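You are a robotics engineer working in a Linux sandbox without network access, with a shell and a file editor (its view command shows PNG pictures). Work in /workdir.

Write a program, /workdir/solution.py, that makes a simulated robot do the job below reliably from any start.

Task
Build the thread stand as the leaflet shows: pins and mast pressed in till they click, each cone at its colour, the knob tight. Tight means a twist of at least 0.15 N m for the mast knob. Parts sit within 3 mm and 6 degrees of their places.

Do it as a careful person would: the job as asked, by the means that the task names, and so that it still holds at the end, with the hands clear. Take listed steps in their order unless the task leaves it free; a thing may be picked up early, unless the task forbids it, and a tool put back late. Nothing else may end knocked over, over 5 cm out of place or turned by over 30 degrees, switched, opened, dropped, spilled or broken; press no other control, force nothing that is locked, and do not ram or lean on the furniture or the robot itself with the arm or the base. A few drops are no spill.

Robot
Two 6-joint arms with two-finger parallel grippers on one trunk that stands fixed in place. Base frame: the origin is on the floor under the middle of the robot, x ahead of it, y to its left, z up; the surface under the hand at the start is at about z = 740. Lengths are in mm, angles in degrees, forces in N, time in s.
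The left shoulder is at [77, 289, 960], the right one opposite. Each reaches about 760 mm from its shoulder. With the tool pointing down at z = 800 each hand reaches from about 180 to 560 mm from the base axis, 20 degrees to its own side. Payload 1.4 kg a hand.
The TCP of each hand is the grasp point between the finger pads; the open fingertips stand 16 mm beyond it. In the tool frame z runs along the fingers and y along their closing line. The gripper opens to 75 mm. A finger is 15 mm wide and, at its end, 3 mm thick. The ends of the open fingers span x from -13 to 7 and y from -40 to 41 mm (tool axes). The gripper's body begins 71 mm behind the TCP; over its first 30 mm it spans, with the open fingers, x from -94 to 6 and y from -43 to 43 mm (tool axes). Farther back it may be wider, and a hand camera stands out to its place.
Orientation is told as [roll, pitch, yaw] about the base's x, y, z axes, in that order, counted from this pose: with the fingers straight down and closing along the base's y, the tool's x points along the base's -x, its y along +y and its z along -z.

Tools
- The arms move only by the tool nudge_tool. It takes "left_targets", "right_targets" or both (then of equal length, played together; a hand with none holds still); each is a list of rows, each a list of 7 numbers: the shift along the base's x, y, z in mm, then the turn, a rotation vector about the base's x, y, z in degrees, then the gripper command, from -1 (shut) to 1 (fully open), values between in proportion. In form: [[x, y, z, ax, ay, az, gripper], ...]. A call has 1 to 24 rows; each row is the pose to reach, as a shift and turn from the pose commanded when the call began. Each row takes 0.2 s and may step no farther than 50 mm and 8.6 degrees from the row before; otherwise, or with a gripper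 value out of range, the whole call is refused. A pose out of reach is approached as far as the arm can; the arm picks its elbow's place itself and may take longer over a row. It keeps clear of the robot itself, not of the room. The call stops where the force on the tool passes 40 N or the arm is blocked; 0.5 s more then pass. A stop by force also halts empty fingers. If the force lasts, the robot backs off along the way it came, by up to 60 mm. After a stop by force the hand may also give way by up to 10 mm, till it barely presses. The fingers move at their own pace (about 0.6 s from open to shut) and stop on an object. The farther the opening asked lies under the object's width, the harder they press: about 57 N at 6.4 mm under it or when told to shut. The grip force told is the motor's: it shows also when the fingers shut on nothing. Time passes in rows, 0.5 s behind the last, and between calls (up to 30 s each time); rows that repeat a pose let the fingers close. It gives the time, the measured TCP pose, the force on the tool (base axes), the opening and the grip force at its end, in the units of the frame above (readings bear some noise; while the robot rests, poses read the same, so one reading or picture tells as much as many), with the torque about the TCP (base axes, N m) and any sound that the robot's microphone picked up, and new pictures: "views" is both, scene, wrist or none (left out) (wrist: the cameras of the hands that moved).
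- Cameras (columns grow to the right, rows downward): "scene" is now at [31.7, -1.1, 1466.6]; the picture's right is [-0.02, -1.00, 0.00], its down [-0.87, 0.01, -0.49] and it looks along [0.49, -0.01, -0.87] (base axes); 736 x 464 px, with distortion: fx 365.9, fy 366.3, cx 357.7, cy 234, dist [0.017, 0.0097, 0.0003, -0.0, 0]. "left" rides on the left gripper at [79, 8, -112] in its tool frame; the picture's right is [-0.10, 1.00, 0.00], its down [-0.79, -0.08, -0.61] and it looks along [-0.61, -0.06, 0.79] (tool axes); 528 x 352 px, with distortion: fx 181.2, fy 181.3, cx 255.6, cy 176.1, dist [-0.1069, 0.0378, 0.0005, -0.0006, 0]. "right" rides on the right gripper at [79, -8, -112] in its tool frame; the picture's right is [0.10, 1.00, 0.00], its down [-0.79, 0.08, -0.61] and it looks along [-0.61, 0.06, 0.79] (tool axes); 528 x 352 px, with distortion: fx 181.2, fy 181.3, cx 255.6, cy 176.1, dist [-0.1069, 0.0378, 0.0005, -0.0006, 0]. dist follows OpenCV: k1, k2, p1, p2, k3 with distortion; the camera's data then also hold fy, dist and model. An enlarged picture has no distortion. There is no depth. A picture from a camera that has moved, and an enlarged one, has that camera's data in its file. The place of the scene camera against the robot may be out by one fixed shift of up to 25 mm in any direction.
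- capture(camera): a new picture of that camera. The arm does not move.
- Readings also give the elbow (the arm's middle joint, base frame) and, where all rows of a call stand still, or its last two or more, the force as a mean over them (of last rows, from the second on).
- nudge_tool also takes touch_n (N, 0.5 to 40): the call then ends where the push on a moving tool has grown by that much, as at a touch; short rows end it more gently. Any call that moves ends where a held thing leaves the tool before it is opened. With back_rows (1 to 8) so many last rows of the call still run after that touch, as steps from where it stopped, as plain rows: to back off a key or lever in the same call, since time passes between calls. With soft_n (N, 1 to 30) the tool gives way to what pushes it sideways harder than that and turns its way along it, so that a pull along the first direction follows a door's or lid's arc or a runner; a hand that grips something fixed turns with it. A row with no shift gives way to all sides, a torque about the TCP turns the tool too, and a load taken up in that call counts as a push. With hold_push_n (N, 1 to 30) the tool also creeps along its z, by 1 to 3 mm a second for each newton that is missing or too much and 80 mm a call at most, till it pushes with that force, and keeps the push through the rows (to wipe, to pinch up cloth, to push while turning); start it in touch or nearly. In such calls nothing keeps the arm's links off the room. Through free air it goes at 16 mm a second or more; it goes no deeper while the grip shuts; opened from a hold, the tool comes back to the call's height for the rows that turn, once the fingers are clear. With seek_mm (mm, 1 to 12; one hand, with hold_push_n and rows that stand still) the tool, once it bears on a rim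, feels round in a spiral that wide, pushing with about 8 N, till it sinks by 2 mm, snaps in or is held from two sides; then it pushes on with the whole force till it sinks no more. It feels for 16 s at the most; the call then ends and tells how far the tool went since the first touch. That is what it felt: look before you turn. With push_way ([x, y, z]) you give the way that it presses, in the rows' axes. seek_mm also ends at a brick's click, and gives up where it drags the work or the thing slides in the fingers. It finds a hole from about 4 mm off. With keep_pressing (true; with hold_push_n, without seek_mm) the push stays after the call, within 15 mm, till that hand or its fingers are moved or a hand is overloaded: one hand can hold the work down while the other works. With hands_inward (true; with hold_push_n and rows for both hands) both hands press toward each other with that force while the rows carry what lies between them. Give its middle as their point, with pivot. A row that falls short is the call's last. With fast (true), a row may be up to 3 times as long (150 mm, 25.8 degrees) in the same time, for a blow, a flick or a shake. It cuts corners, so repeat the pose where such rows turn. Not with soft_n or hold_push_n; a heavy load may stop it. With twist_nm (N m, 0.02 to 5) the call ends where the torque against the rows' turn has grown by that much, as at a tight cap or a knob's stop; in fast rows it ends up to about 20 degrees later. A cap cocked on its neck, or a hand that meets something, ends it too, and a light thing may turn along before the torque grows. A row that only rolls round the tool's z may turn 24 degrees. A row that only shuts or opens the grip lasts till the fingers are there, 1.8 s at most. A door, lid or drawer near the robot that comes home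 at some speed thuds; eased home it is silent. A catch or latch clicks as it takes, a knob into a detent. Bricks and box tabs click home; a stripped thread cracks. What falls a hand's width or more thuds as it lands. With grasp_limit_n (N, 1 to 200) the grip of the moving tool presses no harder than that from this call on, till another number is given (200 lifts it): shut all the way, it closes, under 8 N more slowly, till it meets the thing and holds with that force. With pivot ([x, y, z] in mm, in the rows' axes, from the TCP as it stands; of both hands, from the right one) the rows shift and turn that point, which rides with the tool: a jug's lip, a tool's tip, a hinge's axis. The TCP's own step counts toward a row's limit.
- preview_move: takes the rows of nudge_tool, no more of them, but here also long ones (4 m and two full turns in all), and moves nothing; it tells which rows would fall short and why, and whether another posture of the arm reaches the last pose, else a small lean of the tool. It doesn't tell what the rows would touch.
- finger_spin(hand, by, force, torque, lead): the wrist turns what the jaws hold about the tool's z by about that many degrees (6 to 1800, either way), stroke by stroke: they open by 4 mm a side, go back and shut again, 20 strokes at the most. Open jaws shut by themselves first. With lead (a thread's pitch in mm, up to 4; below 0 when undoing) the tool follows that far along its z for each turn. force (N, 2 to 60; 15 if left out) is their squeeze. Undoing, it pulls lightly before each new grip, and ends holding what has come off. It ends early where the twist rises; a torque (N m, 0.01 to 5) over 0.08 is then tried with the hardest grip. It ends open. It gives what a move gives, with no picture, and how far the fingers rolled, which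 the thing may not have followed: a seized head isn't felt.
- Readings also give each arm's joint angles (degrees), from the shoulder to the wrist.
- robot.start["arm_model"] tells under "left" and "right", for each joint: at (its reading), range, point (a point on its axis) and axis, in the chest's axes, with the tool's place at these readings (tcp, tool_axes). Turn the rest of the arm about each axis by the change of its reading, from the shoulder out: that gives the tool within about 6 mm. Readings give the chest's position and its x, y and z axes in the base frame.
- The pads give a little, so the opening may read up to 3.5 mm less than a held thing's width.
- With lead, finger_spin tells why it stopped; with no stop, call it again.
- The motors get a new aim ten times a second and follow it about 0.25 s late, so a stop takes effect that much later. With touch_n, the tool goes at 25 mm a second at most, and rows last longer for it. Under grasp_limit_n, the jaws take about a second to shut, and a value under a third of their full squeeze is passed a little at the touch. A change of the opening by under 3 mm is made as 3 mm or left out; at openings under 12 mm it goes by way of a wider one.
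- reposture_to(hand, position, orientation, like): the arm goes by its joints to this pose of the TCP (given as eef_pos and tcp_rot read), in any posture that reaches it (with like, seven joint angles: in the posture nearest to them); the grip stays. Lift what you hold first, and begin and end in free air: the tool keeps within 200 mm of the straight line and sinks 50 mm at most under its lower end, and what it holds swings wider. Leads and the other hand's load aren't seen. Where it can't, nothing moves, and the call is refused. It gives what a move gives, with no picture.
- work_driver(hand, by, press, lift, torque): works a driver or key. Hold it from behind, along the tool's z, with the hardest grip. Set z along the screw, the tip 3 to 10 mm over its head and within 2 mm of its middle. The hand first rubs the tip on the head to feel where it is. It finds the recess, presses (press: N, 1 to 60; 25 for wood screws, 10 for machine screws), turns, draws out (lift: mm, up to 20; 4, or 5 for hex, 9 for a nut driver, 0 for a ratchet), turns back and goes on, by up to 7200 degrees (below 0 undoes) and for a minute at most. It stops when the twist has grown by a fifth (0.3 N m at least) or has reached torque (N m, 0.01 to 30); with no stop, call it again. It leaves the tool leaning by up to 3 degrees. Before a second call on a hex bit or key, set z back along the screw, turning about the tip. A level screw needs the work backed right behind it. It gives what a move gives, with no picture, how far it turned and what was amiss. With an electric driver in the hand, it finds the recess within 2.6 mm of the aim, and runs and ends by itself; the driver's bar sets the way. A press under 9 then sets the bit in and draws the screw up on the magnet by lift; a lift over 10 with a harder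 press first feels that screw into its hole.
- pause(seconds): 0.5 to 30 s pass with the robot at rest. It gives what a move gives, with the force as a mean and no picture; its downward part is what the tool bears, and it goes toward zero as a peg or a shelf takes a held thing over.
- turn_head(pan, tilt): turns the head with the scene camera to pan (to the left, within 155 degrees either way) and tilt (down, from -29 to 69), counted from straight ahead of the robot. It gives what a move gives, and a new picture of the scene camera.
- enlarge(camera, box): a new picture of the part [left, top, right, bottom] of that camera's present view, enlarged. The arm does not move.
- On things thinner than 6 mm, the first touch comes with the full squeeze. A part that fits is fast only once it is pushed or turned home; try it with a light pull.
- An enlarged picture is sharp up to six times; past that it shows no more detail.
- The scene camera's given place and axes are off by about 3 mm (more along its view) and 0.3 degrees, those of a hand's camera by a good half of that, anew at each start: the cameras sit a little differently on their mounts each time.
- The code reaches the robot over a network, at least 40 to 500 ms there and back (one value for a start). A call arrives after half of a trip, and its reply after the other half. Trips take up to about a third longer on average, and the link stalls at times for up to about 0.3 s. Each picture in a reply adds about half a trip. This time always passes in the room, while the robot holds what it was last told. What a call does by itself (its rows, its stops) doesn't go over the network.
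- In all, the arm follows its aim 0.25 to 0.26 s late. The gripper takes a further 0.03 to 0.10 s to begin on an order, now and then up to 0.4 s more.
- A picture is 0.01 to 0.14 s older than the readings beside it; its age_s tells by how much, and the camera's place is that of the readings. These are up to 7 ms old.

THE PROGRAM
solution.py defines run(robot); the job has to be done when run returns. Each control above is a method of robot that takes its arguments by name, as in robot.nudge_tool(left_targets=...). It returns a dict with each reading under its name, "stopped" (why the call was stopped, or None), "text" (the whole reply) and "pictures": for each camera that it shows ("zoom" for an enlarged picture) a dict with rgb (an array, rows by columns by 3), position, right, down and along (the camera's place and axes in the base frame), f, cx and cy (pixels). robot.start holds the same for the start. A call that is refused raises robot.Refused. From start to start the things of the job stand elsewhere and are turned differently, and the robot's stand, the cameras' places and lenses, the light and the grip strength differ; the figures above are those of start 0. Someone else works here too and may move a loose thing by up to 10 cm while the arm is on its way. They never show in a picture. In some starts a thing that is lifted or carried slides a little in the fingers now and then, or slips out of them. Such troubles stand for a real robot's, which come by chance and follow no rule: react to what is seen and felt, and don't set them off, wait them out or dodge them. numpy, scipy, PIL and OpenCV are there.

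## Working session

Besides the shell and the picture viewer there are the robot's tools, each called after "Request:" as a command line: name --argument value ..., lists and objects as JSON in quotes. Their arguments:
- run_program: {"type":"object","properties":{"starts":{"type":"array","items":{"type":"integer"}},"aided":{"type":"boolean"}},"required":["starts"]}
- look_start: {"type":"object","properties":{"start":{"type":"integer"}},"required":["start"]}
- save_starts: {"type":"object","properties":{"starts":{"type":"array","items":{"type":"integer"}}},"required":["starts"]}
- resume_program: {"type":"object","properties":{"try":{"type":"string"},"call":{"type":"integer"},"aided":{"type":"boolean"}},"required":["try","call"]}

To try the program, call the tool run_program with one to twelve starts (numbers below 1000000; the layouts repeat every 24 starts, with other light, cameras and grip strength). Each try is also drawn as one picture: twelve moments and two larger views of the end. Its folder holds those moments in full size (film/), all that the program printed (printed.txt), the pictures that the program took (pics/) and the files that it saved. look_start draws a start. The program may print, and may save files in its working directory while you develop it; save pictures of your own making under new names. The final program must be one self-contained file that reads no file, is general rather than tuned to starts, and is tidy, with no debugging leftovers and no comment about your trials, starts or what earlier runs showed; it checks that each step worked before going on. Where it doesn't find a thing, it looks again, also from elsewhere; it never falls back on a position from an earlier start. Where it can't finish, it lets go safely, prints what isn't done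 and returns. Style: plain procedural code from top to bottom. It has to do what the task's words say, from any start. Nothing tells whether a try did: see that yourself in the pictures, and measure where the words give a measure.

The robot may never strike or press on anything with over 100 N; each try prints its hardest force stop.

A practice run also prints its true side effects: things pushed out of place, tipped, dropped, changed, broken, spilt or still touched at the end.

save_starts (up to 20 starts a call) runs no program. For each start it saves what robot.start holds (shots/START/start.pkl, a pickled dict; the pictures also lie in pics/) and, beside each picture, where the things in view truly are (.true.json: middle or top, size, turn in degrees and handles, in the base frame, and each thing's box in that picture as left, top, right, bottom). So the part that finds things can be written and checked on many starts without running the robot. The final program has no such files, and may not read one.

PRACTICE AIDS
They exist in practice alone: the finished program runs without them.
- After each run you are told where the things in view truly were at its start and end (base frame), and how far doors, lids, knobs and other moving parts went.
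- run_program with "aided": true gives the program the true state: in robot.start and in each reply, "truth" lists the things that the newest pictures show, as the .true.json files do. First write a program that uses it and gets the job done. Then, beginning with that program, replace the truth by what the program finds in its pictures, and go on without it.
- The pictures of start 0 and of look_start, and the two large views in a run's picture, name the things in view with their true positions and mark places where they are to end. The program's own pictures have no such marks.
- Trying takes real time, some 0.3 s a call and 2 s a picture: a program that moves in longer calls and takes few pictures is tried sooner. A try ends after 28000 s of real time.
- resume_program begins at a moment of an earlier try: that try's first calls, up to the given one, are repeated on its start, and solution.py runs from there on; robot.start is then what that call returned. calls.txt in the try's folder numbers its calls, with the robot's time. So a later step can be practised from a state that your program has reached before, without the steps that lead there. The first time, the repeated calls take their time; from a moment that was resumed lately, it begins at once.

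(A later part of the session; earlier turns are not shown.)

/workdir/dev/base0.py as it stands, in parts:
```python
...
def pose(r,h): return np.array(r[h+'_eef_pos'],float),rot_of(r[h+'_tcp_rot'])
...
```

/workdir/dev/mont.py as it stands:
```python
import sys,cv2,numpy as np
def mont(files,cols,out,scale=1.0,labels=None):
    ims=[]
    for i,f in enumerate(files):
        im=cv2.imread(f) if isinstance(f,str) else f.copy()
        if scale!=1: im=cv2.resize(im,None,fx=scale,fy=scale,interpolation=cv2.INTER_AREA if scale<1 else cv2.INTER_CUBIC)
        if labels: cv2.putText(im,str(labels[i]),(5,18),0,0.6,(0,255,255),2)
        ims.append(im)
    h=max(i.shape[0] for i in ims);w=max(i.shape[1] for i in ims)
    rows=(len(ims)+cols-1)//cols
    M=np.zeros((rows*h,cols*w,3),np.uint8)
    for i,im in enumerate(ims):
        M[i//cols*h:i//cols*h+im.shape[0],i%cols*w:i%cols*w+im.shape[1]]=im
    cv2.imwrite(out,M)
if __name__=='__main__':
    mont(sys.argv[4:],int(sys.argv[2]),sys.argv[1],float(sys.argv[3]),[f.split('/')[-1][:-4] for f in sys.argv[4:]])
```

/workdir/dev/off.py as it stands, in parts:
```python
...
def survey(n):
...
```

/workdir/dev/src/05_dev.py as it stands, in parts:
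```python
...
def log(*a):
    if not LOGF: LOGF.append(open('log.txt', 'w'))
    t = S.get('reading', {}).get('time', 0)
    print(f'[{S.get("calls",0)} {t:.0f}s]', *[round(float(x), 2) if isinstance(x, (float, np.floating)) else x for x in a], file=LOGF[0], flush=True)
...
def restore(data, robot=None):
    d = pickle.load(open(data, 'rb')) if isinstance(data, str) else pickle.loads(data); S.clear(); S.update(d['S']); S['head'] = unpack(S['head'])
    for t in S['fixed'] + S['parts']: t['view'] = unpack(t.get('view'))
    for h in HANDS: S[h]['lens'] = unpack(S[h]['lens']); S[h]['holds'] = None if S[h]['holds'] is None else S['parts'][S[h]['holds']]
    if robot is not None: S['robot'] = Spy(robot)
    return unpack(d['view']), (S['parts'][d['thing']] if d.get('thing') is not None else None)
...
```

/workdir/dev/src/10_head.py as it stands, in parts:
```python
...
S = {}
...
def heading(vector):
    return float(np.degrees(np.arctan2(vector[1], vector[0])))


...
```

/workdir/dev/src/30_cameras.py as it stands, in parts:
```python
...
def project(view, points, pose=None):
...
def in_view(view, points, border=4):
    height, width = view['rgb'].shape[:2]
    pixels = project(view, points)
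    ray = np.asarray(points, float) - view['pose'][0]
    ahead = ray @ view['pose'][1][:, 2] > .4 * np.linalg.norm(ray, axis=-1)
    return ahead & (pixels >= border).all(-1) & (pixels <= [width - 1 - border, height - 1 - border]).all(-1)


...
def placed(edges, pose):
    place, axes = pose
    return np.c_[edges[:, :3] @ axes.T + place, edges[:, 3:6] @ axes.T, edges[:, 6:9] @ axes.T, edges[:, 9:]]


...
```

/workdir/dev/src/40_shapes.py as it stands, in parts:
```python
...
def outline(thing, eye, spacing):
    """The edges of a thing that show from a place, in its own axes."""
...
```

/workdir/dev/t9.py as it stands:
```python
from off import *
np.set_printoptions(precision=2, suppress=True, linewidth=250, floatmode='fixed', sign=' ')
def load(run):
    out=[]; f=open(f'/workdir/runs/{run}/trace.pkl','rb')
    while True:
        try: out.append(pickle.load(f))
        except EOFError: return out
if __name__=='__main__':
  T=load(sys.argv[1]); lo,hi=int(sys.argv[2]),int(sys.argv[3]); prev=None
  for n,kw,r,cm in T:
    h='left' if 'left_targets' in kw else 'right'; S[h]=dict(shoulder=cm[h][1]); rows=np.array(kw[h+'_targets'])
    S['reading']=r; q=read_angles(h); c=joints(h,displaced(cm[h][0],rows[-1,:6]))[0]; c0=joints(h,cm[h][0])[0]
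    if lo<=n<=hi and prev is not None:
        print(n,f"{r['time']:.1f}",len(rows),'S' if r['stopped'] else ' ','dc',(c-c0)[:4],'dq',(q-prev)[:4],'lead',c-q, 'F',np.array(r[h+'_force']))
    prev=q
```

```bash
cd /workdir/runs; awk '{print $1,$4,$9}' /tmp/mem.txt | awk 'NR%4==0' | tr '\n' ';'; echo; cat > /workdir/dev/lg.sh <<'EOF'
#!/bin/bash
# lg.sh RUN : short story of a run
grep -E "PLAN|TROUBLE|DONE|STOPPED|lost|FAILED|SAYS.*(passed|left the|slip|thud|crack|blocked|heard: [^s])|knob height" /workdir/runs/$1/log.txt | sed -E 's/ margin [0-9-]+ J \[[^]]*\]//g; s/==== PLAN/P/; s/ grip \[[^]]*\]//; s/ cpu.*//; s/say //; s/  +/ /g; s/SAYS nudge_tool //' | cut -c1-${2:-170}
EOF
chmod +x /workdir/dev/lg.sh; /workdir/dev/lg.sh 020_start20; /workdir/dev/lg.sh 020_start37 | grep -v DONE
```

```text
00:50:05 1057 0.14;00:58:05 1438 0.12;01:06:05 1789 0.24;01:14:05 1784 0.02;01:22:05 1529 0.00;01:30:06 1582 0.02;01:38:06 1273 0.00;01:46:06 1002 0.08;01:54:06 971 0.00;02:02:06 443 0.52;
[41 57s] P pin right 7.06 from [ 56. -213. -18.] up to [ -1. 122. -12.] last tilt 30 > tilt 30
[52 75s] locate right [ 0.9 -0. -1.8 -0.3 0. 0. ] 0.3 39 FAILED
[55 77s] locate right [-1.3 -0.2 -1.4 -0.1 0.2 0. ] 0.16 22 FAILED
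[70 99s] DONE pin [ 0.5 -0. 0.5]
[70 99s] P pin right 6.92 from [ 56. -302. -17.] up to [ -0. 52. -12.] last tilt 30 > tilt 30
[112 172s] DONE pin [0.4 0.1 0.3]
[112 172s] P pin right 6.63 from [ 57. -258. -18.] up to [ 0. -52. -12.] last tilt 22 > tilt 23
[158 285s] TROUBLE the pin does not go into its place
[174 317s] P pin right 6.64 from [ 57. -258. -18.] up to [ 0. -52. -12.] last tilt 22 > tilt 23
[207 368s] DONE pin [0.3 0.2 0.2]
[207 368s] P pin right 6.64 from [ 58. -348. -18.] up to [ 1. -122. -12.] last tilt 30 > tilt 30
[238 410s] DONE pin [0.6 0. 0.7]
[243 410s] P disc right 8.58 from [-111. 240. -10.] up to [ 1. -122. 0.] last tilt 30 > tilt 30
[282 460s] P disc right 8.74 from [-196. 239. -10.] up to [ 1. -122. 0.] last tilt 25 > tilt 25
[285 470s] locate right [ 0. 0.1 0.1 0. -0. -0.1] 0.62 13 FAILED
[307 498s] DONE disc [1.1 0.8 0. ]
[307 498s] P disc left 9.72 from [-112. 325. -10.] up to [ 0. -52. 0.] last tilt 40 > tilt 40
[309 502s] locate left [ 0.9 -1.1 -1.1 -0.1 -0.1 0. ] 0.33 23 FAILED
[333 536s] DONE disc [ 1.7 -0.1 0. ]
[333 536s] P disc left 9.35 from [-197. 324. -10.] up to [-0. 52. 0.] last tilt 25 > tilt 25
[335 540s] locate left [ 0.2 -0.4 -0.6 -0.1 -0. 0. ] 0.43 19 FAILED
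[357 571s] DONE disc [ 1.2 -0.4 0. ]
[394 609s] locate left [-0.4 -1.1 0. -0. 0.1 -0.1] 0.24 26 FAILED
[397 611s] locate left [-0.7 -1.1 -0. -0. 0. -0.1] 0.13 25 FAILED
[398 611s] STOPPED a disc is not to be found ['felt discs', 'holders', 'cones', 'mast', 'guide bar', 'knob', 'last check']
[40 57s] P pin left 7.82 from [ 55. -213. -18.] up to [ 0. 122. -12.] last tilt 45 > tilt 45
[74 107s] P pin right 7.35 from [ 54. -348. -18.] up to [ 0. 52. -12.] last tilt 37 > tilt 38
[157 259s] P pin right 6.95 from [ 55. -303. -18.] up to [ -0. -52. -12.] last tilt 30 > tilt 30
[189 304s] P pin right 6.66 from [ 54. -257. -18.] up to [ -0. -122. -12.] last tilt 23 > tilt 23
[227 356s] P disc left 8.19 from [-109. 326. -10.] up to [ -0. -122. 0.] last tilt 20 > tilt 20
[229 360s] locate left [-0.1 -1. -0.5 0. 0.1 -0. ] 0.19 19 FAILED
[261 402s] P disc left 7.92 from [-109. 241. -10.] up to [ -0. -52. 0.] last tilt 15 > tilt 15
[291 443s] P disc left 8.53 from [-194. 241. -10.] up to [ 0. 52. 0.] last tilt 5 > tilt 5
[319 481s] locate left [-0. -0.8 -0.3 0. 0. -0.1] 0.14 20 FAILED
[351 520s] locate left [ 0.3 -0.2 0.1 -0. -0. 0.1] 0.93 14 FAILED
[361 528s] P disc left 8.16 from [-194. 325. -10.] up to [ 0. 122. 0.] last tilt 10 > tilt 10
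[363 531s] locate left [ 0.2 -0.1 -0. 0. -0. 0.1] 0.8 20 FAILED
[389 557s] P holder left 8.57 from [-142. -176. -18.] up to [ 0. 122. 5.] last tilt 23 > tilt 23
[413 595s] P holder right 8.67 from [ -53. -289. -18.] up to [ 0. 52. 5.] last tilt 38 > tilt 38
[439 634s] P holder right 7.88 from [ -65. -228. -18.] up to [ -0. -52. 5.] last tilt 23 > tilt 23
[464 669s] P holder right 7.81 from [-106. -327. -18.] up to [ -0. -122. 5.] last tilt 15 > tilt 15
[491 700s] P blue left 7.18 from [ 73. 219. -18.] up to [ -0. -122. 5.] last tilt 30 > tilt 30
[520 745s] P red left 7.04 from [-24. 241. -18.] up to [ -0. -52. 5.] last tilt 30 > tilt 30
[531 762s] stopped in row 2 (left hand): the held thing left the tool; the commanded pose is now the measured one | 
[531 763s] TROUBLE the cone did not come up with the fingers
[532 763s] stopped in row 6 (left hand): the force on the tool passed its limit at 43 N (the readings are from after the stop); the commanded pose is now the measured one
[537 770s] P red left 7.05 from [-34. 241. -18.] up to [ -0. -52. 5.] last tilt 30 > tilt 30
[565 811s] P green left 6.9 from [102. 361. -18.] up to [ 0. 52. 5.] last tilt 23 > tilt 23
[567 816s] locate left [ 0.5 -0.4 0.2 -0.1 -0.1 0.1] 1.0 19 FAILED
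[592 850s] P yellow left 7.06 from [-14. 344. -18.] up to [ 0. 122. 5.] last tilt 30 > tilt 30
[621 887s] P mast right 8.95 from [-191. -310. -18.] up to [ 0. 0. -12.] last tilt 37 > tilt 38
[681 1030s] TROUBLE the mast does not go into its place
[721 1125s] P mast right 20.1 from [-141. -380. -13.] LYING to [ 0. 0. -12.] last tilt 30 > tilt 60
[724 1136s] locate right [ 0.5 0.7 -0.6 0. -0.1 -0.1] 0.4 24 FAILED
[762 1200s] P bar left 9.84 from [-170. 11. -10.] up to [ 0. 0. 148.] last tilt 20 > tilt 20
[792 1236s] P knob left 9.46 from [-120. -228. -18.] up to [ 0. 0. 162.] last tilt 23 > tilt 23
[805 1258s] stopped in row 6 (left hand): the held thing left the tool; the commanded pose is now the measured one | stops so far: 1, the hardest at 43 N
[805 1260s] TROUBLE the left hand was stopped on its way: stopped in row 6 (left hand): the held thing left the tool; the commanded pose is now the measured one
[811 1272s] P knob left 9.61 from [-108. -246. -18.] up to [ 0. 0. 162.] last tilt 30 > tilt 30
[814 1282s] locate left [-0.1 -0.1 -0.1 0. -0. -0. ] 0.41 19 FAILED
[870 1352s] locate left [ 0.2 0.9 0.7 -0.3 0. -0. ] 0.28 49 FAILED
[883 1366s] STOPPED a knob is not to be found ['knob', 'last check']
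```

```bash
cd /workdir/runs/020_start20; cat > /workdir/dev/seg.sh <<'EOF'
#!/bin/bash
# seg.sh RUN lo hi [width]
awk -v lo=$2 -v hi=$3 '{n=substr($1,2)+0} n>=lo && n<=hi' /workdir/runs/$1/log.txt | grep -v -E "^\S+ \S+ +(lead|travel)" | sed -E 's/ +/ /g; s/\[ /[/g; s/ \]/]/g; s/; the commanded pose[^|]*//; s/SAYS nudge_tool //; s/the force on the tool changed by as much as was asked/TOUCH/; s/ \((left|right) hand\)//; s/ T \[[^]]*\]//; s/ at \[[^]]*\]//; s/ (left|right) / /' | cut -c1-${4:-170}
EOF
chmod +x /workdir/dev/seg.sh; /workdir/dev/seg.sh 020_start20 125 158;  echo; /workdir/dev/seg.sh 020_start20 243 282
```

```text
[125 188s] locate [-0.1 0.2 -0.2 -0. -0. 0.1] 1.0 241 
[126 188s] held pin [0.1 -0. 0.4 -0. -0.1 0.] 1.0 w 6.6
[127 190s] settle 1 [-0.3 -0.3 0.] 0.05 [-0. -0.1 -0.1]
[128 190s] stopped in row 4: TOUCH| 
[128 191s] say dip [1.5 0. 0.6] [-0.8, 0.0, 3.2]
[129 191s] None | the tool went since the first touch: [-0.1, 0.0, 0.0]
[129 208s] sought miss [-1. -0.2 10.6 0. 0.3 0.2] F [-3.7, -1.1, 5.2] w 6.6 g 59.3
[132 211s] locate [-0.1 -0.4 -0.1 -0. 0. -0.] 1.0 243 
[133 211s] held pin [1.7 0.1 0.8 -0.1 1.2 0.] 0.94 w 6.6
[135 213s] settle 2 [0.4 -0.5 0.] 0.9 [0.1 0.1 0.1]
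[136 213s] stopped in row 4: TOUCH| 
[136 215s] say dip [2. 0.2 2.] [-0.5, -0.3, 2.4]
[137 215s] stopped in row 3: TOUCH| 
[137 216s] entered miss [-1.5 0.1 10. -0.4 0.6 0.] F [1.6, 0.5, 3.6] w 6.6 g 59.0
[138 216s] None | the tool went since the first touch: [0.0, -0.1, -0.1]
[138 233s] sought miss [-1.6 -1.5 9.1 0.1 -0.9 -0.1] F [0.3, 1.0, 8.3] w 6.6 g 59.3
[141 236s] locate [0.1 -0.2 0.2 -0.1 -0.1 -0.] 1.0 239 
[142 236s] held pin [-2.1 0.2 0.6 -0.2 -1.7 0.1] 1.0 w 6.6
[145 239s] settle 3 [0.1 0.1 0.] 0.78 [-0.3 0.5 -0.1]
[146 239s] stopped in row 4: TOUCH| 
[146 241s] say dip [0.3 0. 1.5] [-1.1, -0.2, 3.8]
[147 241s] stopped in row 3: TOUCH| 
[147 242s] entered miss [-0.3 -0. 10.4 0.1 0.1 0.1] F [-0.3, 0.5, 3.3] w 6.6 g 59.3
[148 242s] None | the tool went since the first touch: [0.0, -0.1, 0.0]
[148 259s] sought miss [-0.2 -1.3 9.9 0.3 -0.2 -0.1] F [-0.4, -1.2, 7.6] w 6.6 g 59.2
[151 262s] locate [-0.2 -0.9 -0.1 0.1 0. -0.2] 1.0 237 
[152 262s] held pin [0.2 -0.1 -0.1 0. 0. -0.] 0.98 w 6.6
[154 264s] settle 2 [-0.3 0.6 0.] 0.44 [-0.2 -0.1 0.1]
[155 264s] stopped in row 4: TOUCH| 
[155 266s] say dip [-0.4 -0.5 1.5] [-2.4, -1.1, 0.8]
[156 266s] stopped in row 3: TOUCH| 
[156 267s] entered miss [1.1 0.3 10.5 -0.1 0.6 -0.1] F [-0.7, 0.0, 0.4] w 6.6 g 59.0
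[157 267s] None | the tool went since the first touch: [0.2, -0.2, 0.0]
[157 284s] sought miss [1.4 -1.3 9.7 0.2 0.3 -0.2] F [1.0, -0.5, 8.7] w 6.6 g 59.2
[158 285s] say TROUBLE the pin does not go into its place

[243 410s] say inspect disc 0.85 0.92 [0.5 0.1 0. -0.1 0.1 -0.]
[243 410s] ==== PLAN disc 8.58 from [-111. 240. -10.] up to [1. -122. 0.] last grip [-5.4 -5.4 10.7] tilt 30 margin 50 J [54. 60. 67. 29. 95. 10.] > tilt 30 margin 152 J 
[246 420s] locate [-0.3 -0.7 -2.3 0.1 0.2 -0.1] 0.78 50 
[247 420s] take disc [0.3 0.7 1.8 0. 0.4 -0.] 0.83 0
[247 420s] settle 0 [0.4 -0.1 0.] 0.38 [-0. -0.1 -0.2]
[249 424s] settle 1 [-0.4 -1. 0.] -0.44 [-0.3 0.1 -0.2]
[250 426s] shut miss [-0.1 -0.7 -1. 0.1 0.1 0.1] F [-0.1, 0.2, 0.6] w 48.8 g 7.1
[254 432s] locate [-0.5 -0.5 0.4 -0.2 -0.1 -0.1] 1.0 247 
[255 432s] held disc [-0.1 0. -0.2 -0.2 -0.2 0.1] 0.86 w 48.8
[257 433s] locate [0.1 -0.5 0.3 -0. -0.1 -0.1] 1.0 236 
[258 433s] held disc [0. 0.2 0. 0. 0. -0.] 0.89 w 48.8
[260 436s] settle 2 [-0.7 0.8 0.] 1.4 [0.1 -0.4 0.1]
[261 436s] stopped in row 4: TOUCH| 
[261 437s] say dip [-3.2 -0.9 0.4] [-0.7, 0.8, 0.7]
[264 439s] locate [-0.5 0.3 -0.3 -0. 0.1 0.] 1.0 237 
[265 439s] held disc [-0.5 -0.2 -0.4 0.8 -5.5 -0.5] 0.81 w 48.8
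[266 441s] settle 1 [0.8 0.6 0.] 0.49 [0.5 0.1 0.1]
[267 442s] say dip [0. 1.2 1.1] [-2.6, -1.0, 5.1]
[270 444s] locate [-0.1 0.1 -0.1 -0.2 -0. 0.] 1.0 238 
[271 444s] held disc [-0.3 -0.2 0.1 0.3 -2.1 -0.2] 0.85 w 48.8
[272 446s] settle 1 [0.6 0.6 0.] -0.04 [0.2 -0. 0.]
[273 446s] stopped in row 4: TOUCH| 
[273 447s] say dip [1.3 0.5 1.5] [1.0, -0.5, 1.3]
[274 447s] stopped in row 5: TOUCH| 
[275 449s] stopped in row 11: TOUCH| 
[276 452s] stopped in row 3: TOUCH| 
[276 453s] lowered miss [-2. -0.2 15.4 -0.2 1.1 0.] F [-1.3, 0.7, 3.9] w 46.2 g 10.1
[282 460s] say inspect disc -0.12 0.15 [-1.2 1.8 -0. -0. -0. 0.]
[282 460s] found disc 0.72 [-32. -125. -0.] [0. 0. 1.]
[282 460s] ==== PLAN disc 8.74 from [-196. 239. -10.] up to [1. -122. 0.] last grip [-1.8 -6.7 11.3] tilt 25 margin 74 J [59. 53. 78. 30. 85. -12.] > tilt 25 margin 131 J
```

```bash
cd /workdir/runs/020_start20; /workdir/dev/seg.sh 020_start20 112 125 | cut -c1-150; /workdir/dev/seg.sh 020_start20 183 203 | cut -c1-120; ls *held.jpg | head -20 | tr '\n' ' '; python3 ../../dev/mont.py /workdir/dev/a.png 4 0.9 0126_held.jpg 0152_held.jpg 0187_held.jpg 0258_held.jpg 0265_held.jpg 0271_held.jpg 0277_put.jpg 0282_inspect.jpg
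```

```text
[112 172s] say inspect pin 0.96 0.79 [0.4 0.1 0.3 -1.1 0.3 0.]
[112 172s] say DONE pin [0.4 0.1 0.3]
[112 172s] ==== PLAN pin 6.63 from [57. -258. -18.] up to [0. -52. -12.] last grip [-3.1 0. 60.9] tilt 22 margin 67 J [-5. 49. 74. 39. 89. -3.] > tilt
[114 176s] locate [-0.5 0.5 0.3 0.2 -0.1 0.1] 0.92 92 
[115 176s] take pin [-0.1 0.2 -0.4 0.1 0.2 -0.] 0.95 0
[116 178s] settle 1 [0.7 -1.2 0.] 1.6 [-0.6 -0.4 0.3]
[117 180s] settle 0 [-0.4 0.7 0.] -0.19 [-0.6 -0.5 0.5]
[118 181s] shut miss [0.4 -1.1 -0. 0.5 0.3 -0.5] F [1.6, 0.3, 5.9] w 6.6 g 58.5
[122 187s] locate [-0.6 0.3 -0.6 0. 0. 0.1] 1.0 247 
[123 187s] held pin [-1.7 0.3 0.5 0.1 -1.7 -0.] 0.98 w 6.6
[125 188s] locate [-0.1 0.2 -0.2 -0. -0. 0.1] 1.0 241 
[183 330s] settle 2 [0.2 -0.5 0.] 1.21 [-0.4 -0.4 0.3]
[184 331s] shut miss [1.2 0. 0.2 0.3 0.1 -0.3] F [1.3, 0.8, 0.4] w 6.6 g 58.8
[188 337s] locate [-0.5 0.2 -0.3 -0. 0. 0.1] 1.0 242 
[189 337s] held pin [-4.2 0.4 -0.1 0. -3.4 -0.] 1.0 w 6.6
[191 338s] locate [-0.4 0.3 -0.3 -0. -0. 0.1] 1.0 242 
[192 338s] held pin [0.1 -0.1 -0.2 -0.1 -0.1 0.] 1.0 w 6.6
[194 341s] settle 2 [0.8 0.4 0.] 0.7 [-0.1 -0.1 -0.3]
[195 341s] stopped in row 4: TOUCH| 
[195 343s] say dip [1.1 0.1 1.] [-1.3, 0.3, 1.6]
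[196 343s] stopped in row 3: it sank and bears again, or is held from two sides| the tool went since the first touch: [4
[196 354s] sought miss [3.8 2.5 5.3 -0.4 1.4 0.5] F [-0.5, 0.1, 3.6] w 6.6 g 59.3
[197 355s] entered miss [3.4 1.4 5.3 -0.2 0.8 0.5] F [1.6, 1.3, 5.5] w 6.6 g 59.7
[198 356s] press 2 miss [1.6 1.1 2.2 0.2 -0.3 0.4] F [1.1, 1.0, 9.0] w 6.6 g 59.1
[199 358s] press 8 miss [1.5 0.9 1.1 0.2 -0.3 0.3] F [-2.0, -0.8, 11.1] w 6.6 g 58.9
[200 358s] None | heard: snap
[200 359s] press 14 miss [0.6 0.9 -2.1 0.2 -0.2 0.2] F [-1.6, -0.8, 9.8] w 6.6 g 58.9
[200 359s] press 20 miss [0.6 0.9 -2.1 0.2 -0.2 0.2] F [-1.6, -0.8, 9.8] w 6.6 g 58.9
[201 360s] press eased miss [2.1 1.1 -1.2 0.2 -0.2 0.2] F [-3.2, -0.9, 0.7] w 6.6 g 59.4
0053_held.jpg 0056_held.jpg 0083_held.jpg 0086_held.jpg 0095_held.jpg 0123_held.jpg 0126_held.jpg 0133_held.jpg 0142_held.jpg 0152_held.jpg 0161_held.jpg 0164_held.jpg 0189_held.jpg 0192_held.jpg 0221_held.jpg 0224_held.jpg 0255_held.jpg 0258_held.jpg 0265_held.jpg 0271_held.jpg [ WARN:0@0.012] global loadsave.cpp:275 findDecoder imread_('0187_held.jpg'): can't open/read file: check file path/integrity
Traceback (most recent call last):
  File "/workdir/runs/020_start20/../../dev/mont.py", line 16, in <module>
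    mont(sys.argv[4:],int(sys.argv[2]),sys.argv[1],float(sys.argv[3]),[f.split('/')[-1][:-4] for f in sys.argv[4:]])
    ~~~~^^^^^^^^^^^^^^^^^^^^^^^^^^^^^^^^^^^^^^^^^^^^^^^^^^^^^^^^^^^^^^^^^^^^^^^^^^^^^^^^^^^^^^^^^^^^^^^^^^^^^^^^^^^^
  File "/workdir/runs/020_start20/../../dev/mont.py", line 6, in mont
    if scale!=1: im=cv2.resize(im,None,fx=scale,fy=scale,interpolation=cv2.INTER_AREA if scale<1 else cv2.INTER_CUBIC)
                    ~~~~~~~~~~^^^^^^^^^^^^^^^^^^^^^^^^^^^^^^^^^^^^^^^^^^^^^^^^^^^^^^^^^^^^^^^^^^^^^^^^^^^^^^^^^^^^^^^^
cv2.error: OpenCV(4.12.0) /io/opencv/modules/imgproc/src/resize.cpp:4208: error: (-215:Assertion failed) !ssize.empty() in function 'resize'
```

View /workdir/dev/a.png

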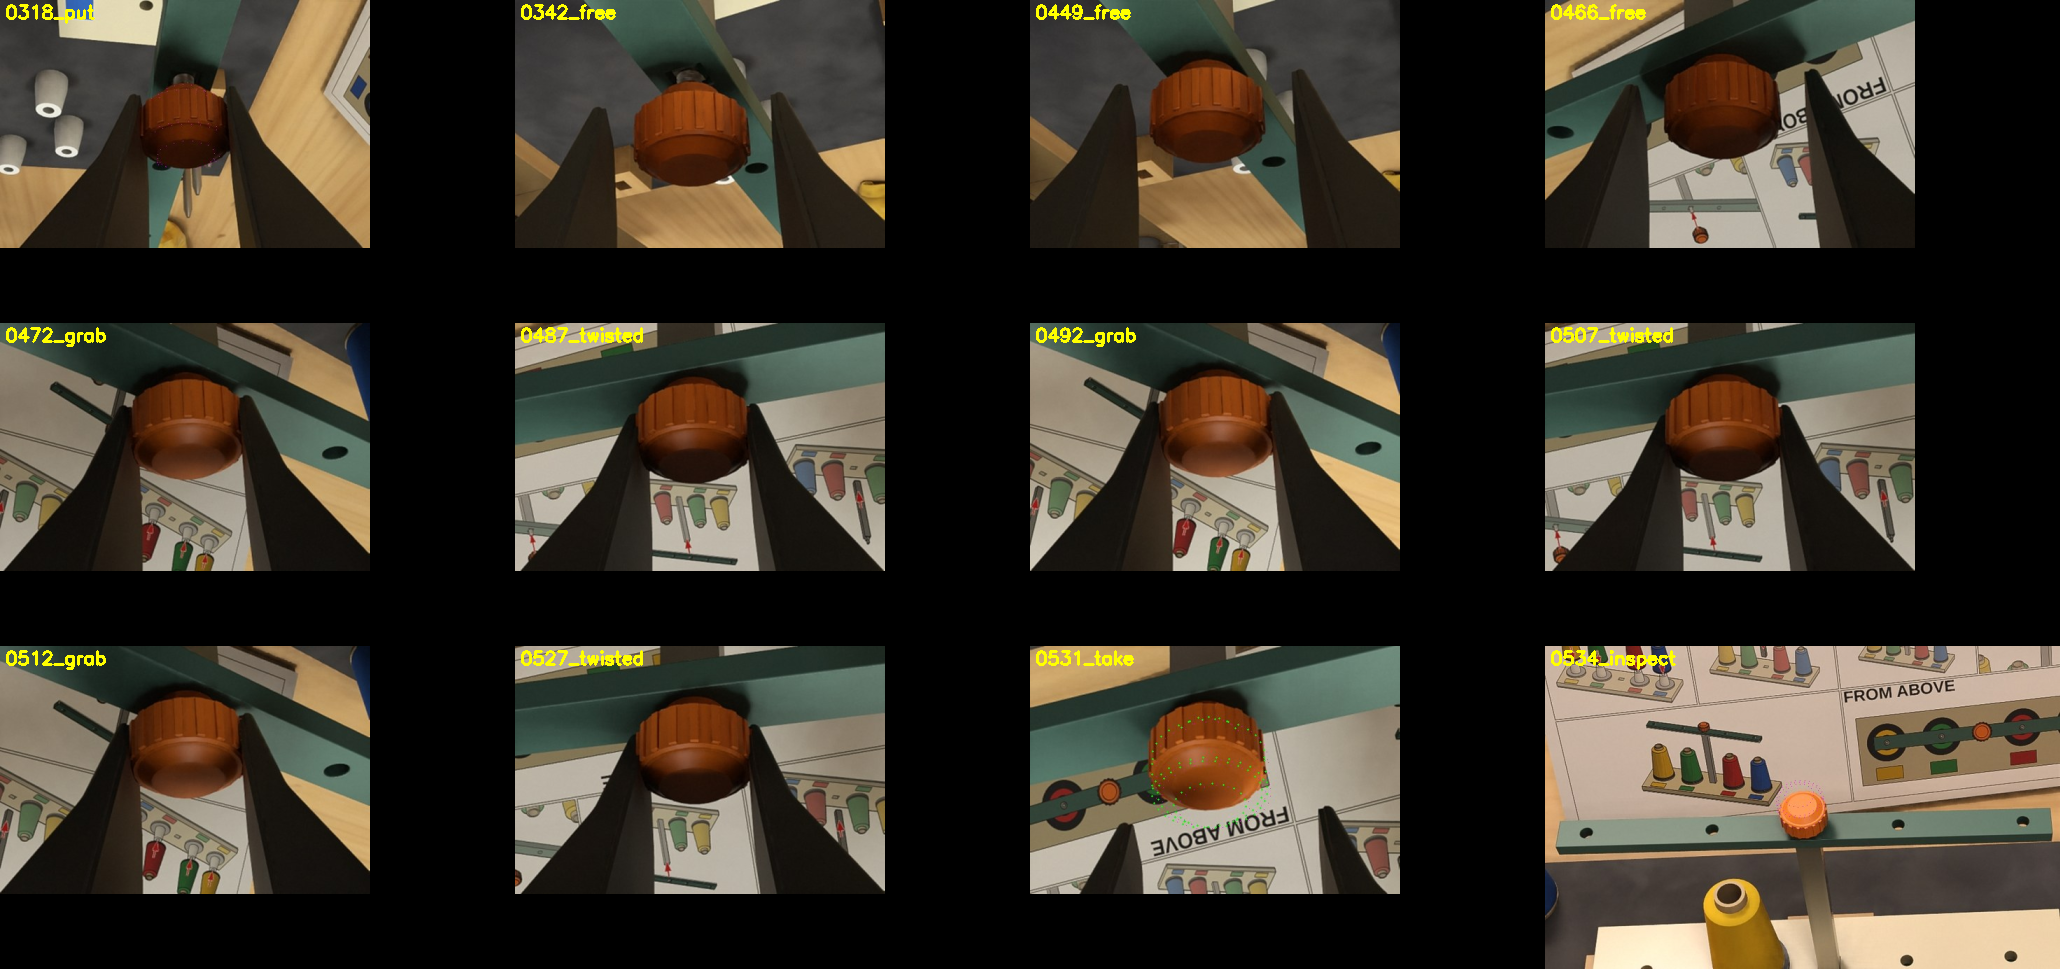

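```bash
cd /workdir/runs/020_start20; python3 ../../dev/mont.py /workdir/dev/a.png 3 0.9 0126_held.jpg 0152_held.jpg 0192_held.jpg 0258_held.jpg 0271_held.jpg 0277_put.jpg && echo ok; grep -h "say dip" ../020_*/log.txt | wc -l; for s in 37 7 4 19 8 20; do echo "start $s: $(grep -E 'PLAN|say dip' ../020_start$s/log.txt | awk '/PLAN/{printf " %s:", substr($5,1,4)} /dip/{gsub(/[\[\]]/," "); printf "%s,", $7}')"; done
```

```text
ok
147
start 37:  pin:1.3, pin:-3.2,-3.1,-2.4,-1., pin:-0.1, pin:0., disc:1.,3.4, disc:2.4, disc:7.2, disc:6., hold:5.4, hold:4.8, hold:4.1, hold:4.9, blue:5.1, red: red:4.8, gree:3.7, yell:6.1, mast:0.5,0.1,0.7,-0.1,-0.4,-1.2,-0., mast:0.3, bar:2.7, knob: knob:-0.3,4.,
start 7:  pin:1.4,3.4, pin:2.7, pin:0.3, pin:2.7, disc:5.5, disc:6.3, disc:3.6, disc:3.1, hold:4.6, hold:4.3, hold:1.5, hold: hold: hold: hold: hold:6.2, red:7.4, gree:1.6, yell:2.9, blue:12.5, mast:2.1,4.4, bar:4.9, knob:2.2,
start 4:  pin:1.4, pin:4.3, pin:2.7, pin:3.3, disc:-1.7,3.2, disc:5.9, disc:5.4, disc:3.8, hold: hold:5.6, hold:4.7, hold:4.9, hold:4.9, red:3.9, gree:3.1, yell:3.7, blue: blue:4.3, mast:5., bar:-0.8,4.3, knob:-1.6,-1.,0.3,3.,
start 19:  pin:3.3, pin:2.4,4., pin:2.,3.5,4.3,2.2,3.2, pin:2.2, pin:1.1, disc:3.7, disc:7.7, disc:3.4, disc:4.4, hold:5.5, hold:5.6, hold:4.3, hold:3.1, red:3.9, yell:1.7, blue:4.4,
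start 8:  pin:1.9, pin:3.9, pin:2.9, pin:3.6, disc:3.7, disc:7., disc:4.7, disc:2.4, hold:1.9, hold: hold:4.1, hold:0.9,1.8, hold: hold: hold:6.7,1.1,0.6,1., hold:0.,0.8,0.9,0.7, hold:3.8,0.4,0.2,0., hold:3.9,2.5,3.2,4.3, hold:5., hold:1.,3.4, red:7.5, gree: yell:4.4, blue:8.,
start 20:  pin:-2.9, pin:0.4,2., pin:0.6,2.,1.5,1.5,4.5, pin:1., pin:1.3, disc:0.4,1.1,1.5, disc:8.4, disc:5.4, disc:7.9,
```

View /workdir/dev/a.png

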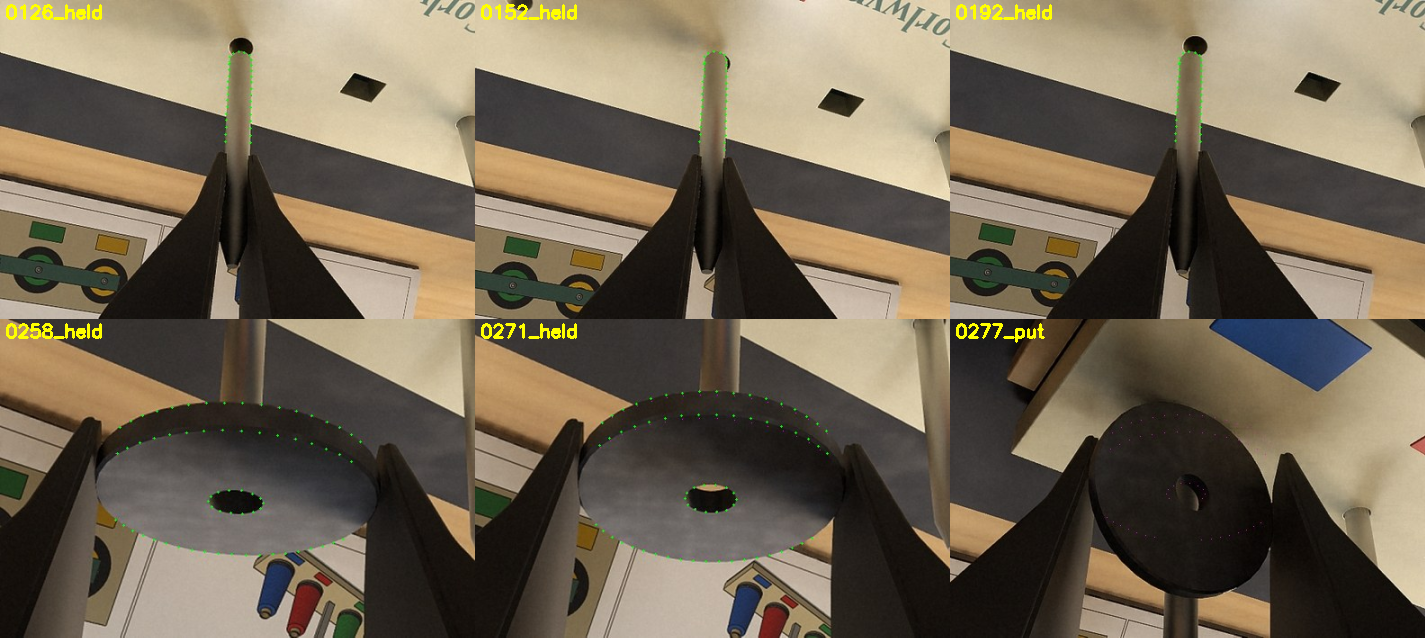

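```bash
cd /workdir/runs; for s in 37 7 4 19 8 20; do echo "start $s"; grep -E "say mount" 020_start$s/log.txt | awk 'NR%3==0' | cut -d' ' -f5- | tr -s ' '; grep -E "press eased" 020_start$s/log.txt | sed -E 's/.*eased (l|r)\S+ at [^]]*\] miss/  \1/; s/ T .*//' | tr -s ' ' ; done;  /workdir/dev/seg.sh 020_start37 74 157 140 | grep -v -E "locate|press"; python3 - <<'EOF'
import sys; sys.path.insert(0,'/workdir/dev')
from off import *
for s in (37,7,4,19,8,20):
    f=sorted(glob.glob(f'/workdir/runs/020_start{s}/*survey.pkl'))[1]; restore(f); print(s,S['base'][0],heading(S['base'][1][:,0]),S['head_error'])
EOF
```

```text
start 37
left [ 79.2 7.8 -112.9] [ 1.4 2. -0.7] 0.75
right [ 78.9 -8.4 -112.1] [-1.1 0.1 1.2] 0.95
 l [ 1.8 0.5 -0.7 -0.3 0.1 0.2] F [3.1, 0.0, 0.4]
 r [-0. 2.3 0.2 0.6 -0.5 0.4] F [0.1, -1.1, 5.0]
 r [ 0.7 0.7 -0.1 0.5 0. 0.3] F [-0.1, 0.8, 6.0]
 r [ 2.3 -0.5 -0.1 -0.1 -0.5 -0. ] F [2.3, 1.5, 5.1]
 r [ 1.9 0.2 -0.1 -0.1 -0.1 0.6] F [-3.0, -1.6, 0.5]
start 7
left [ 79.4 7.4 -112.7] [-0.1 1.2 -0.6] 0.96
right [ 78.6 -7.9 -111.8] [ 1. -0.1 -1.9] 0.95
 r [-0.2 0.5 -0.3 0.1 0.2 -0.1] F [-0.4, -0.9, 7.7]
 r [-0.4 -0.5 -0.1 0.2 -0.1 0. ] F [-3.8, -1.9, 4.3]
 r [-0.1 1.8 0.2 0.1 -0.1 0.2] F [1.9, 0.5, 4.7]
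 r [-0.4 1.8 -2.4 0.2 -0.2 0.3] F [-0.4, -0.1, -5.7]
 r [ 9.6 0.3 2.3 -0.3 -2.8 -0.6] F [1.0, -0.9, 10.5]
 r [-1.2 1.2 -4.2 0.1 0.1 0.2] F [2.6, 1.3, -5.6]
start 4
left [ 78.5 8.7 -112.5] [-0.6 0.5 -0.3] 0.97
right [ 80.1 -7.5 -112.7] [-0.3 0.6 -4.3] 0.86
 r [ 1. 0.9 -0.4 0.5 -0.4 0.2] F [-2.7, -2.0, 0.5]
 r [ 1.4 0.3 0.5 0.2 -0.2 0. ] F [-3.3, -1.4, 1.7]
 r [ 0.7 1.7 -0.1 0.4 -0.1 0.1] F [-1.2, -0.5, 3.4]
 r [ 1.2 -0.4 -0.3 0. -0.3 -0.1] F [-2.7, -0.1, -0.3]
 r [ 0.1 -0.5 -2. 0.3 0.2 -0.3] F [-1.9, -2.5, -1.3]
start 19
left [ 78.5 7.1 -111.9] [ 1.3 -1.3 -1.7] 0.95
right [ 78.5 -7.2 -112. ] [ 0.8 -0.7 0.5] 0.86
 r [ 1.9 -0.5 -1.2 0.6 -0.1 -0. ] F [2.1, 2.2, 5.4]
 r [ 2.6 1.3 -1.7 0.5 -0.4 0.2] F [1.0, 0.1, -1.5]
 r [ 0.5 0.5 3.7 0. -0.5 0.3] F [-6.2, -2.0, 26.2]
 r [-0.8 -1. 3.3 0.1 0.4 0.1] F [-6.7, -2.3, 25.1]
 r [-0.9 0.1 2.5 -0.1 0.2 -0.1] F [-6.9, -2.9, 25.2]
 r [ 2.1 2.3 -1.4 0.3 -0.8 0.2] F [0.0, -0.2, 0.6]
 r [ 1.9 0.8 -0.8 0.2 -0.4 0.2] F [-1.9, 0.8, -0.3]
start 8
left [ 78.9 8.1 -112.3] [-4.5 0.5 3. ] 0.71
right [ 79.6 -7.4 -112.6] [-1.5 -2.2 -0.8] 0.71
 r [-0.2 2.1 -0.5 0.5 -0.5 -0.2] F [3.8, 1.8, -3.7]
 r [-0.2 1.5 -1.8 -0.1 -0.1 0.3] F [-2.6, -1.3, -3.7]
 r [ 1.7 2.2 -2. 0.1 -0.5 -0. ] F [-1.6, -0.1, -1.5]
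 r [ 1. -1. -0.5 0.5 -0.3 -0.1] F [-2.2, 1.5, -1.5]
start 20
left [ 78.9 7.2 -112.4] [-0.4 0.3 -0.1] 0.66
right [ 78.5 -7.7 -111.6] [ 0.7 -1. -0.7] 0.88
 r [ 3.4 1.8 1.9 0.2 -1.1 -0.3] F [0.4, 1.7, 8.9]
 r [ 2.3 0.5 -1.2 0.2 -0.5 -0.3] F [1.1, 0.4, -0.5]
 r [ 2.1 1.1 -1.2 0.2 -0.2 0.2] F [-3.2, -0.9, 0.7]
 r [ 2.4 0. -1.4 -0.1 -0.5 -0.2] F [-1.1, -0.2, -3.6]
[74 107s] say inspect pin 0.96 0.93 [0.1 0.9 0.5 0.7 0.9 -0.]
[74 107s] say DONE pin [0.1 0.9 0.5]
[74 107s] ==== PLAN pin 7.35 from [54. -348. -18.] up to [0. 52. -12.] last grip [-3.1 -0.8 60.1] tilt 37 margin 165 J [-0. 30. 113. 6. 82. 
[77 113s] take pin [0.7 0.4 -0.3 -0.1 -0.1 -0.] 0.98 0
[78 114s] settle 1 [-1.4 -0.7 0.] 0.82 [-0.7 -0.1 -0.8]
[80 118s] settle 1 [0.7 0.3 0.] 0.55 [0. 0.2 -0.8]
[81 119s] shut miss [-0.8 -0.6 -0.7 0.2 -0.1 0.7] F [0.8, 0.3, 0.5] w 7.0 g 60.0
[86 126s] held pin [3.4 -0.6 0.3 0.2 2.3 -0.2] 0.89 w 7.0
[89 128s] held pin [1.4 -0.1 -0.7 0.1 1.5 -0.1] 0.91 w 7.0
[93 133s] settle 4 [-0.4 -0.5 0.] -0.64 [-0.4 0.3 0.1]
[94 133s] stopped in row 4: TOUCH| 
[94 134s] say dip [-1. -2.3 -3.2] [-0.9, 0.4, 0.9]
[95 134s] None | the tool went since the first touch: [0.0, 1.3, -1.0]
[95 152s] sought miss [2.1 -1.1 12.2 5.1 -4.4 0.5] F [2.6, 3.7, 5.7] w 7.0 g 59.6
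[99 154s] held pin [0.9 -0.3 1.7 0. 0.1 -0.] 0.85 w 6.7
[109 167s] settle 10 [0.3 1.4 0.] -0.25 [1.1 0.2 0.3]
[110 167s] stopped in row 4: TOUCH| 
[110 169s] say dip [-1.7 -1.9 -3.1] [0.4, -1.6, 2.4]
[111 169s] None | the tool went since the first touch: [0.1, 0.6, -0.7]
[111 186s] sought miss [3.5 -0.7 12.4 3.3 -3.9 0.3] F [1.2, 2.8, 8.1] w 6.7 g 60.1
[115 188s] held pin [-0.7 0.8 2.6 -0.3 -1.3 0.3] 0.98 w 6.7
[127 203s] settle 11 [-2. 1.3 0.] 0.24 [0.8 0.5 0.8]
[128 203s] stopped in row 4: TOUCH| 
[128 205s] say dip [-1.7 1.1 -2.4] [-0.2, -0.5, 1.8]
[129 205s] None | the tool went since the first touch: [-0.5, 2.9, -0.6]
[129 222s] sought miss [1.5 -0.4 11.3 2.7 -4.4 -1.] F [0.5, 0.2, 10.2] w 7.0 g 60.4
[133 225s] held pin [-0.6 0.1 2.3 -0.1 -1.1 0.1] 0.91 w 6.7
[143 237s] settle 10 [-0.9 -0.5 0.] -2.33 [0.4 -0.5 -0.3]
[144 237s] stopped in row 4: TOUCH| 
[144 238s] say dip [0.1 -0.5 -1.] [0.4, 0.8, 1.5]
[145 238s] stopped in row 3: it sank and bears again, or is held from two sides| the tool went since the first touch: [0.8, 1.8, -8.3]
[145 242s] sought miss [1. 3.5 4.5 -0.1 0.4 0.6] F [-1.0, -2.1, 4.2] w 6.7 g 60.0
[146 243s] entered miss [2. 2. 4.7 0.4 -0.1 0.4] F [1.8, 2.2, 3.1] w 6.7 g 60.3
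[149 246s] None | heard: snap
[157 259s] say inspect pin 0.99 0.94 [-0.5 0.6 -0.7 1. -0.5 -0.]
[157 259s] say DONE pin [-0.5 0.6 -0.7]
[157 259s] ==== PLAN pin 6.95 from [55. -303. -18.] up to [-0. -52. -12.] last grip [-3.1 -0.8 60.5] tilt 30 margin 146 J [7. 34. 103. 18. 8
37 [434.7  48.9 769. ] -0.1146980832489422 [  0.    0.  -14.9  -0.    0.1   0. ]
7 [587.  -53.9 769. ] -0.4390862595234156 [  0.    0.  -10.8   0.    0.2   0. ]
4 [530.4 -30.7 769. ] -0.31252787525559766 [  0.    0.  -15.5   0.2  -0.1   0. ]
19 [552.1 -90.6 769. ] 0.14975224226089165 [ 0.   0.  -7.5 -0.1 -0.   0. ]
8 [540.2 -81.9 769. ] -0.06240034940036234 [ 0.   0.  -9.6  0.1  0.1  0. ]
20 [498.8 -94.7 769. ] 0.361960369479499 [ 0.   0.  -8.9  0.1 -0.2  0. ]
```

```bash
cd /workdir/dev; cat > g1.py <<'EOF'
from off import *
ims=[]
for f in sys.argv[1:]:
    v,t=restore('/workdir/runs/'+f+'.pkl')
    im=np.ascontiguousarray(v['rgb'][:,:,::-1]); im=np.clip((im/255.)**.7*255,0,255).astype(np.uint8)
    sets=[S['marks']]+[placed(outline(p,v['pose'][0],2),p['pose']) for p in S['parts'] if p.get('done') and p is not t]
    for e in sets:
        for p in project(v,e[in_view(v,e[:,:3]),:3]): cv2.circle(im,tuple(np.round(p).astype(int)),1,(0,0,255),-1)
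    for p in project(v,placed(outline(t,v['pose'][0],2),t['pose'])[:,:3]): cv2.circle(im,tuple(np.round(p).astype(int)),1,(0,255,0),-1)
    print(f,'eye',v['pose'][0]-t['pose'][0],'thing',(t['pose'][0]-S['base'][0])@S['base'][1],t['pose'][1][:,2]*57,'f',v['f'])
    ims.append(im)
while len(ims)%3: ims.append(0*ims[0])
cv2.imwrite('a.png',np.vstack([np.hstack(ims[k:k+3]) for k in range(0,len(ims),3)]))
EOF
python3 g1.py 020_start20/0258_held 020_start20/0271_held 020_start20/0152_held; python3 t9.py 020_start20 259 273 | cut -c1-200
```

```text
020_start20/0258_held eye [-109.6  -73.5   68.9] thing [  -0.8 -123.    73.1] [ 0.6  0.1 57. ] f 926.0
020_start20/0271_held eye [-103.4  -71.4   80.3] thing [   1.6 -122.4   78.2] [ 0.   0.3 57. ] f 871.3
020_start20/0152_held eye [-107.7  -38.1  142. ] thing [ -2.6 -53.3   2.8] [ 0.4  0.1 57. ] f 536.4
259 434.5 3   dc [ 0.08  0.72 -0.58  0.52] dq [ 0.01  0.50 -0.16 -0.03] lead [ 0.10 -0.05 -0.30  0.03  0.01  0.03] F [-1.10 -0.50  1.80]
260 435.7 3   dc [ 0.05 -0.47 -0.18 -0.03] dq [-0.06 -0.11 -0.16 -0.24] lead [ 0.16 -0.41 -0.14  0.24  0.07 -0.01] F [-1.30  0.50 -0.50]
261 437.1 4 S dc [ 0.00  1.44  0.00 -0.00] dq [ 0.08  0.48 -0.04 -0.70] lead [-0.03  0.69 -0.08  0.94  0.26 -0.02] F [-0.70  0.80  0.70]
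262 438.2 3   dc [-0.00 -1.23 -1.20  2.56] dq [-0.08 -1.18 -0.62  2.12] lead [ 0.08 -0.05 -0.57  0.44  0.00  0.02] F [ 0.10  0.10 -2.10]
263 439.4 3   dc [ 0.05 -0.47  1.76 -2.21] dq [ 0.02 -0.51  1.27 -0.85] lead [ 0.11 -0.02 -0.09 -0.92  0.36 -0.11] F [ 2.30  0.40 -0.40]
266 440.8 3   dc [ 0.45  5.09 -8.41  9.61] dq [ 0.59  4.61 -7.97  8.36] lead [-0.09  0.47 -0.53  0.74  0.00 -0.58] F [-2.30 -1.00 -0.90]
267 442.1 4   dc [ 0.00  1.03  0.00 -0.00] dq [-0.10  0.82 -0.50  0.34] lead [ 0.05  0.48  0.38  0.18  0.08 -0.30] F [-2.60 -1.00  5.10]
268 443.3 3   dc [-0.05 -1.63 -1.74  2.46] dq [-0.10 -0.88 -1.17  1.95] lead [ 0.10 -0.27 -0.19  0.70 -0.00 -0.11] F [ 0.80  0.20 -2.00]
269 444.4 3   dc [-0.01 -0.24  1.52 -2.74] dq [ 0.05  0.01  0.42 -0.89] lead [ 0.04 -0.52  0.91 -1.16 -0.74  0.57] F [ 2.10  0.50  0.10]
272 446.0 3   dc [ 0.13  2.37 -2.55  3.48] dq [ 0.12  1.74 -2.19  2.47] lead [ 0.05  0.36 -0.24  0.49  0.37  0.41] F [-2.60 -0.80  0.00]
273 447.4 4 S dc [ 0.00  1.09  0.00 -0.00] dq [ 0.02  0.58  0.13 -0.07] lead [ 0.03  0.79 -0.25  0.56  0.39  0.45] F [ 1.00 -0.50  1.30]
```

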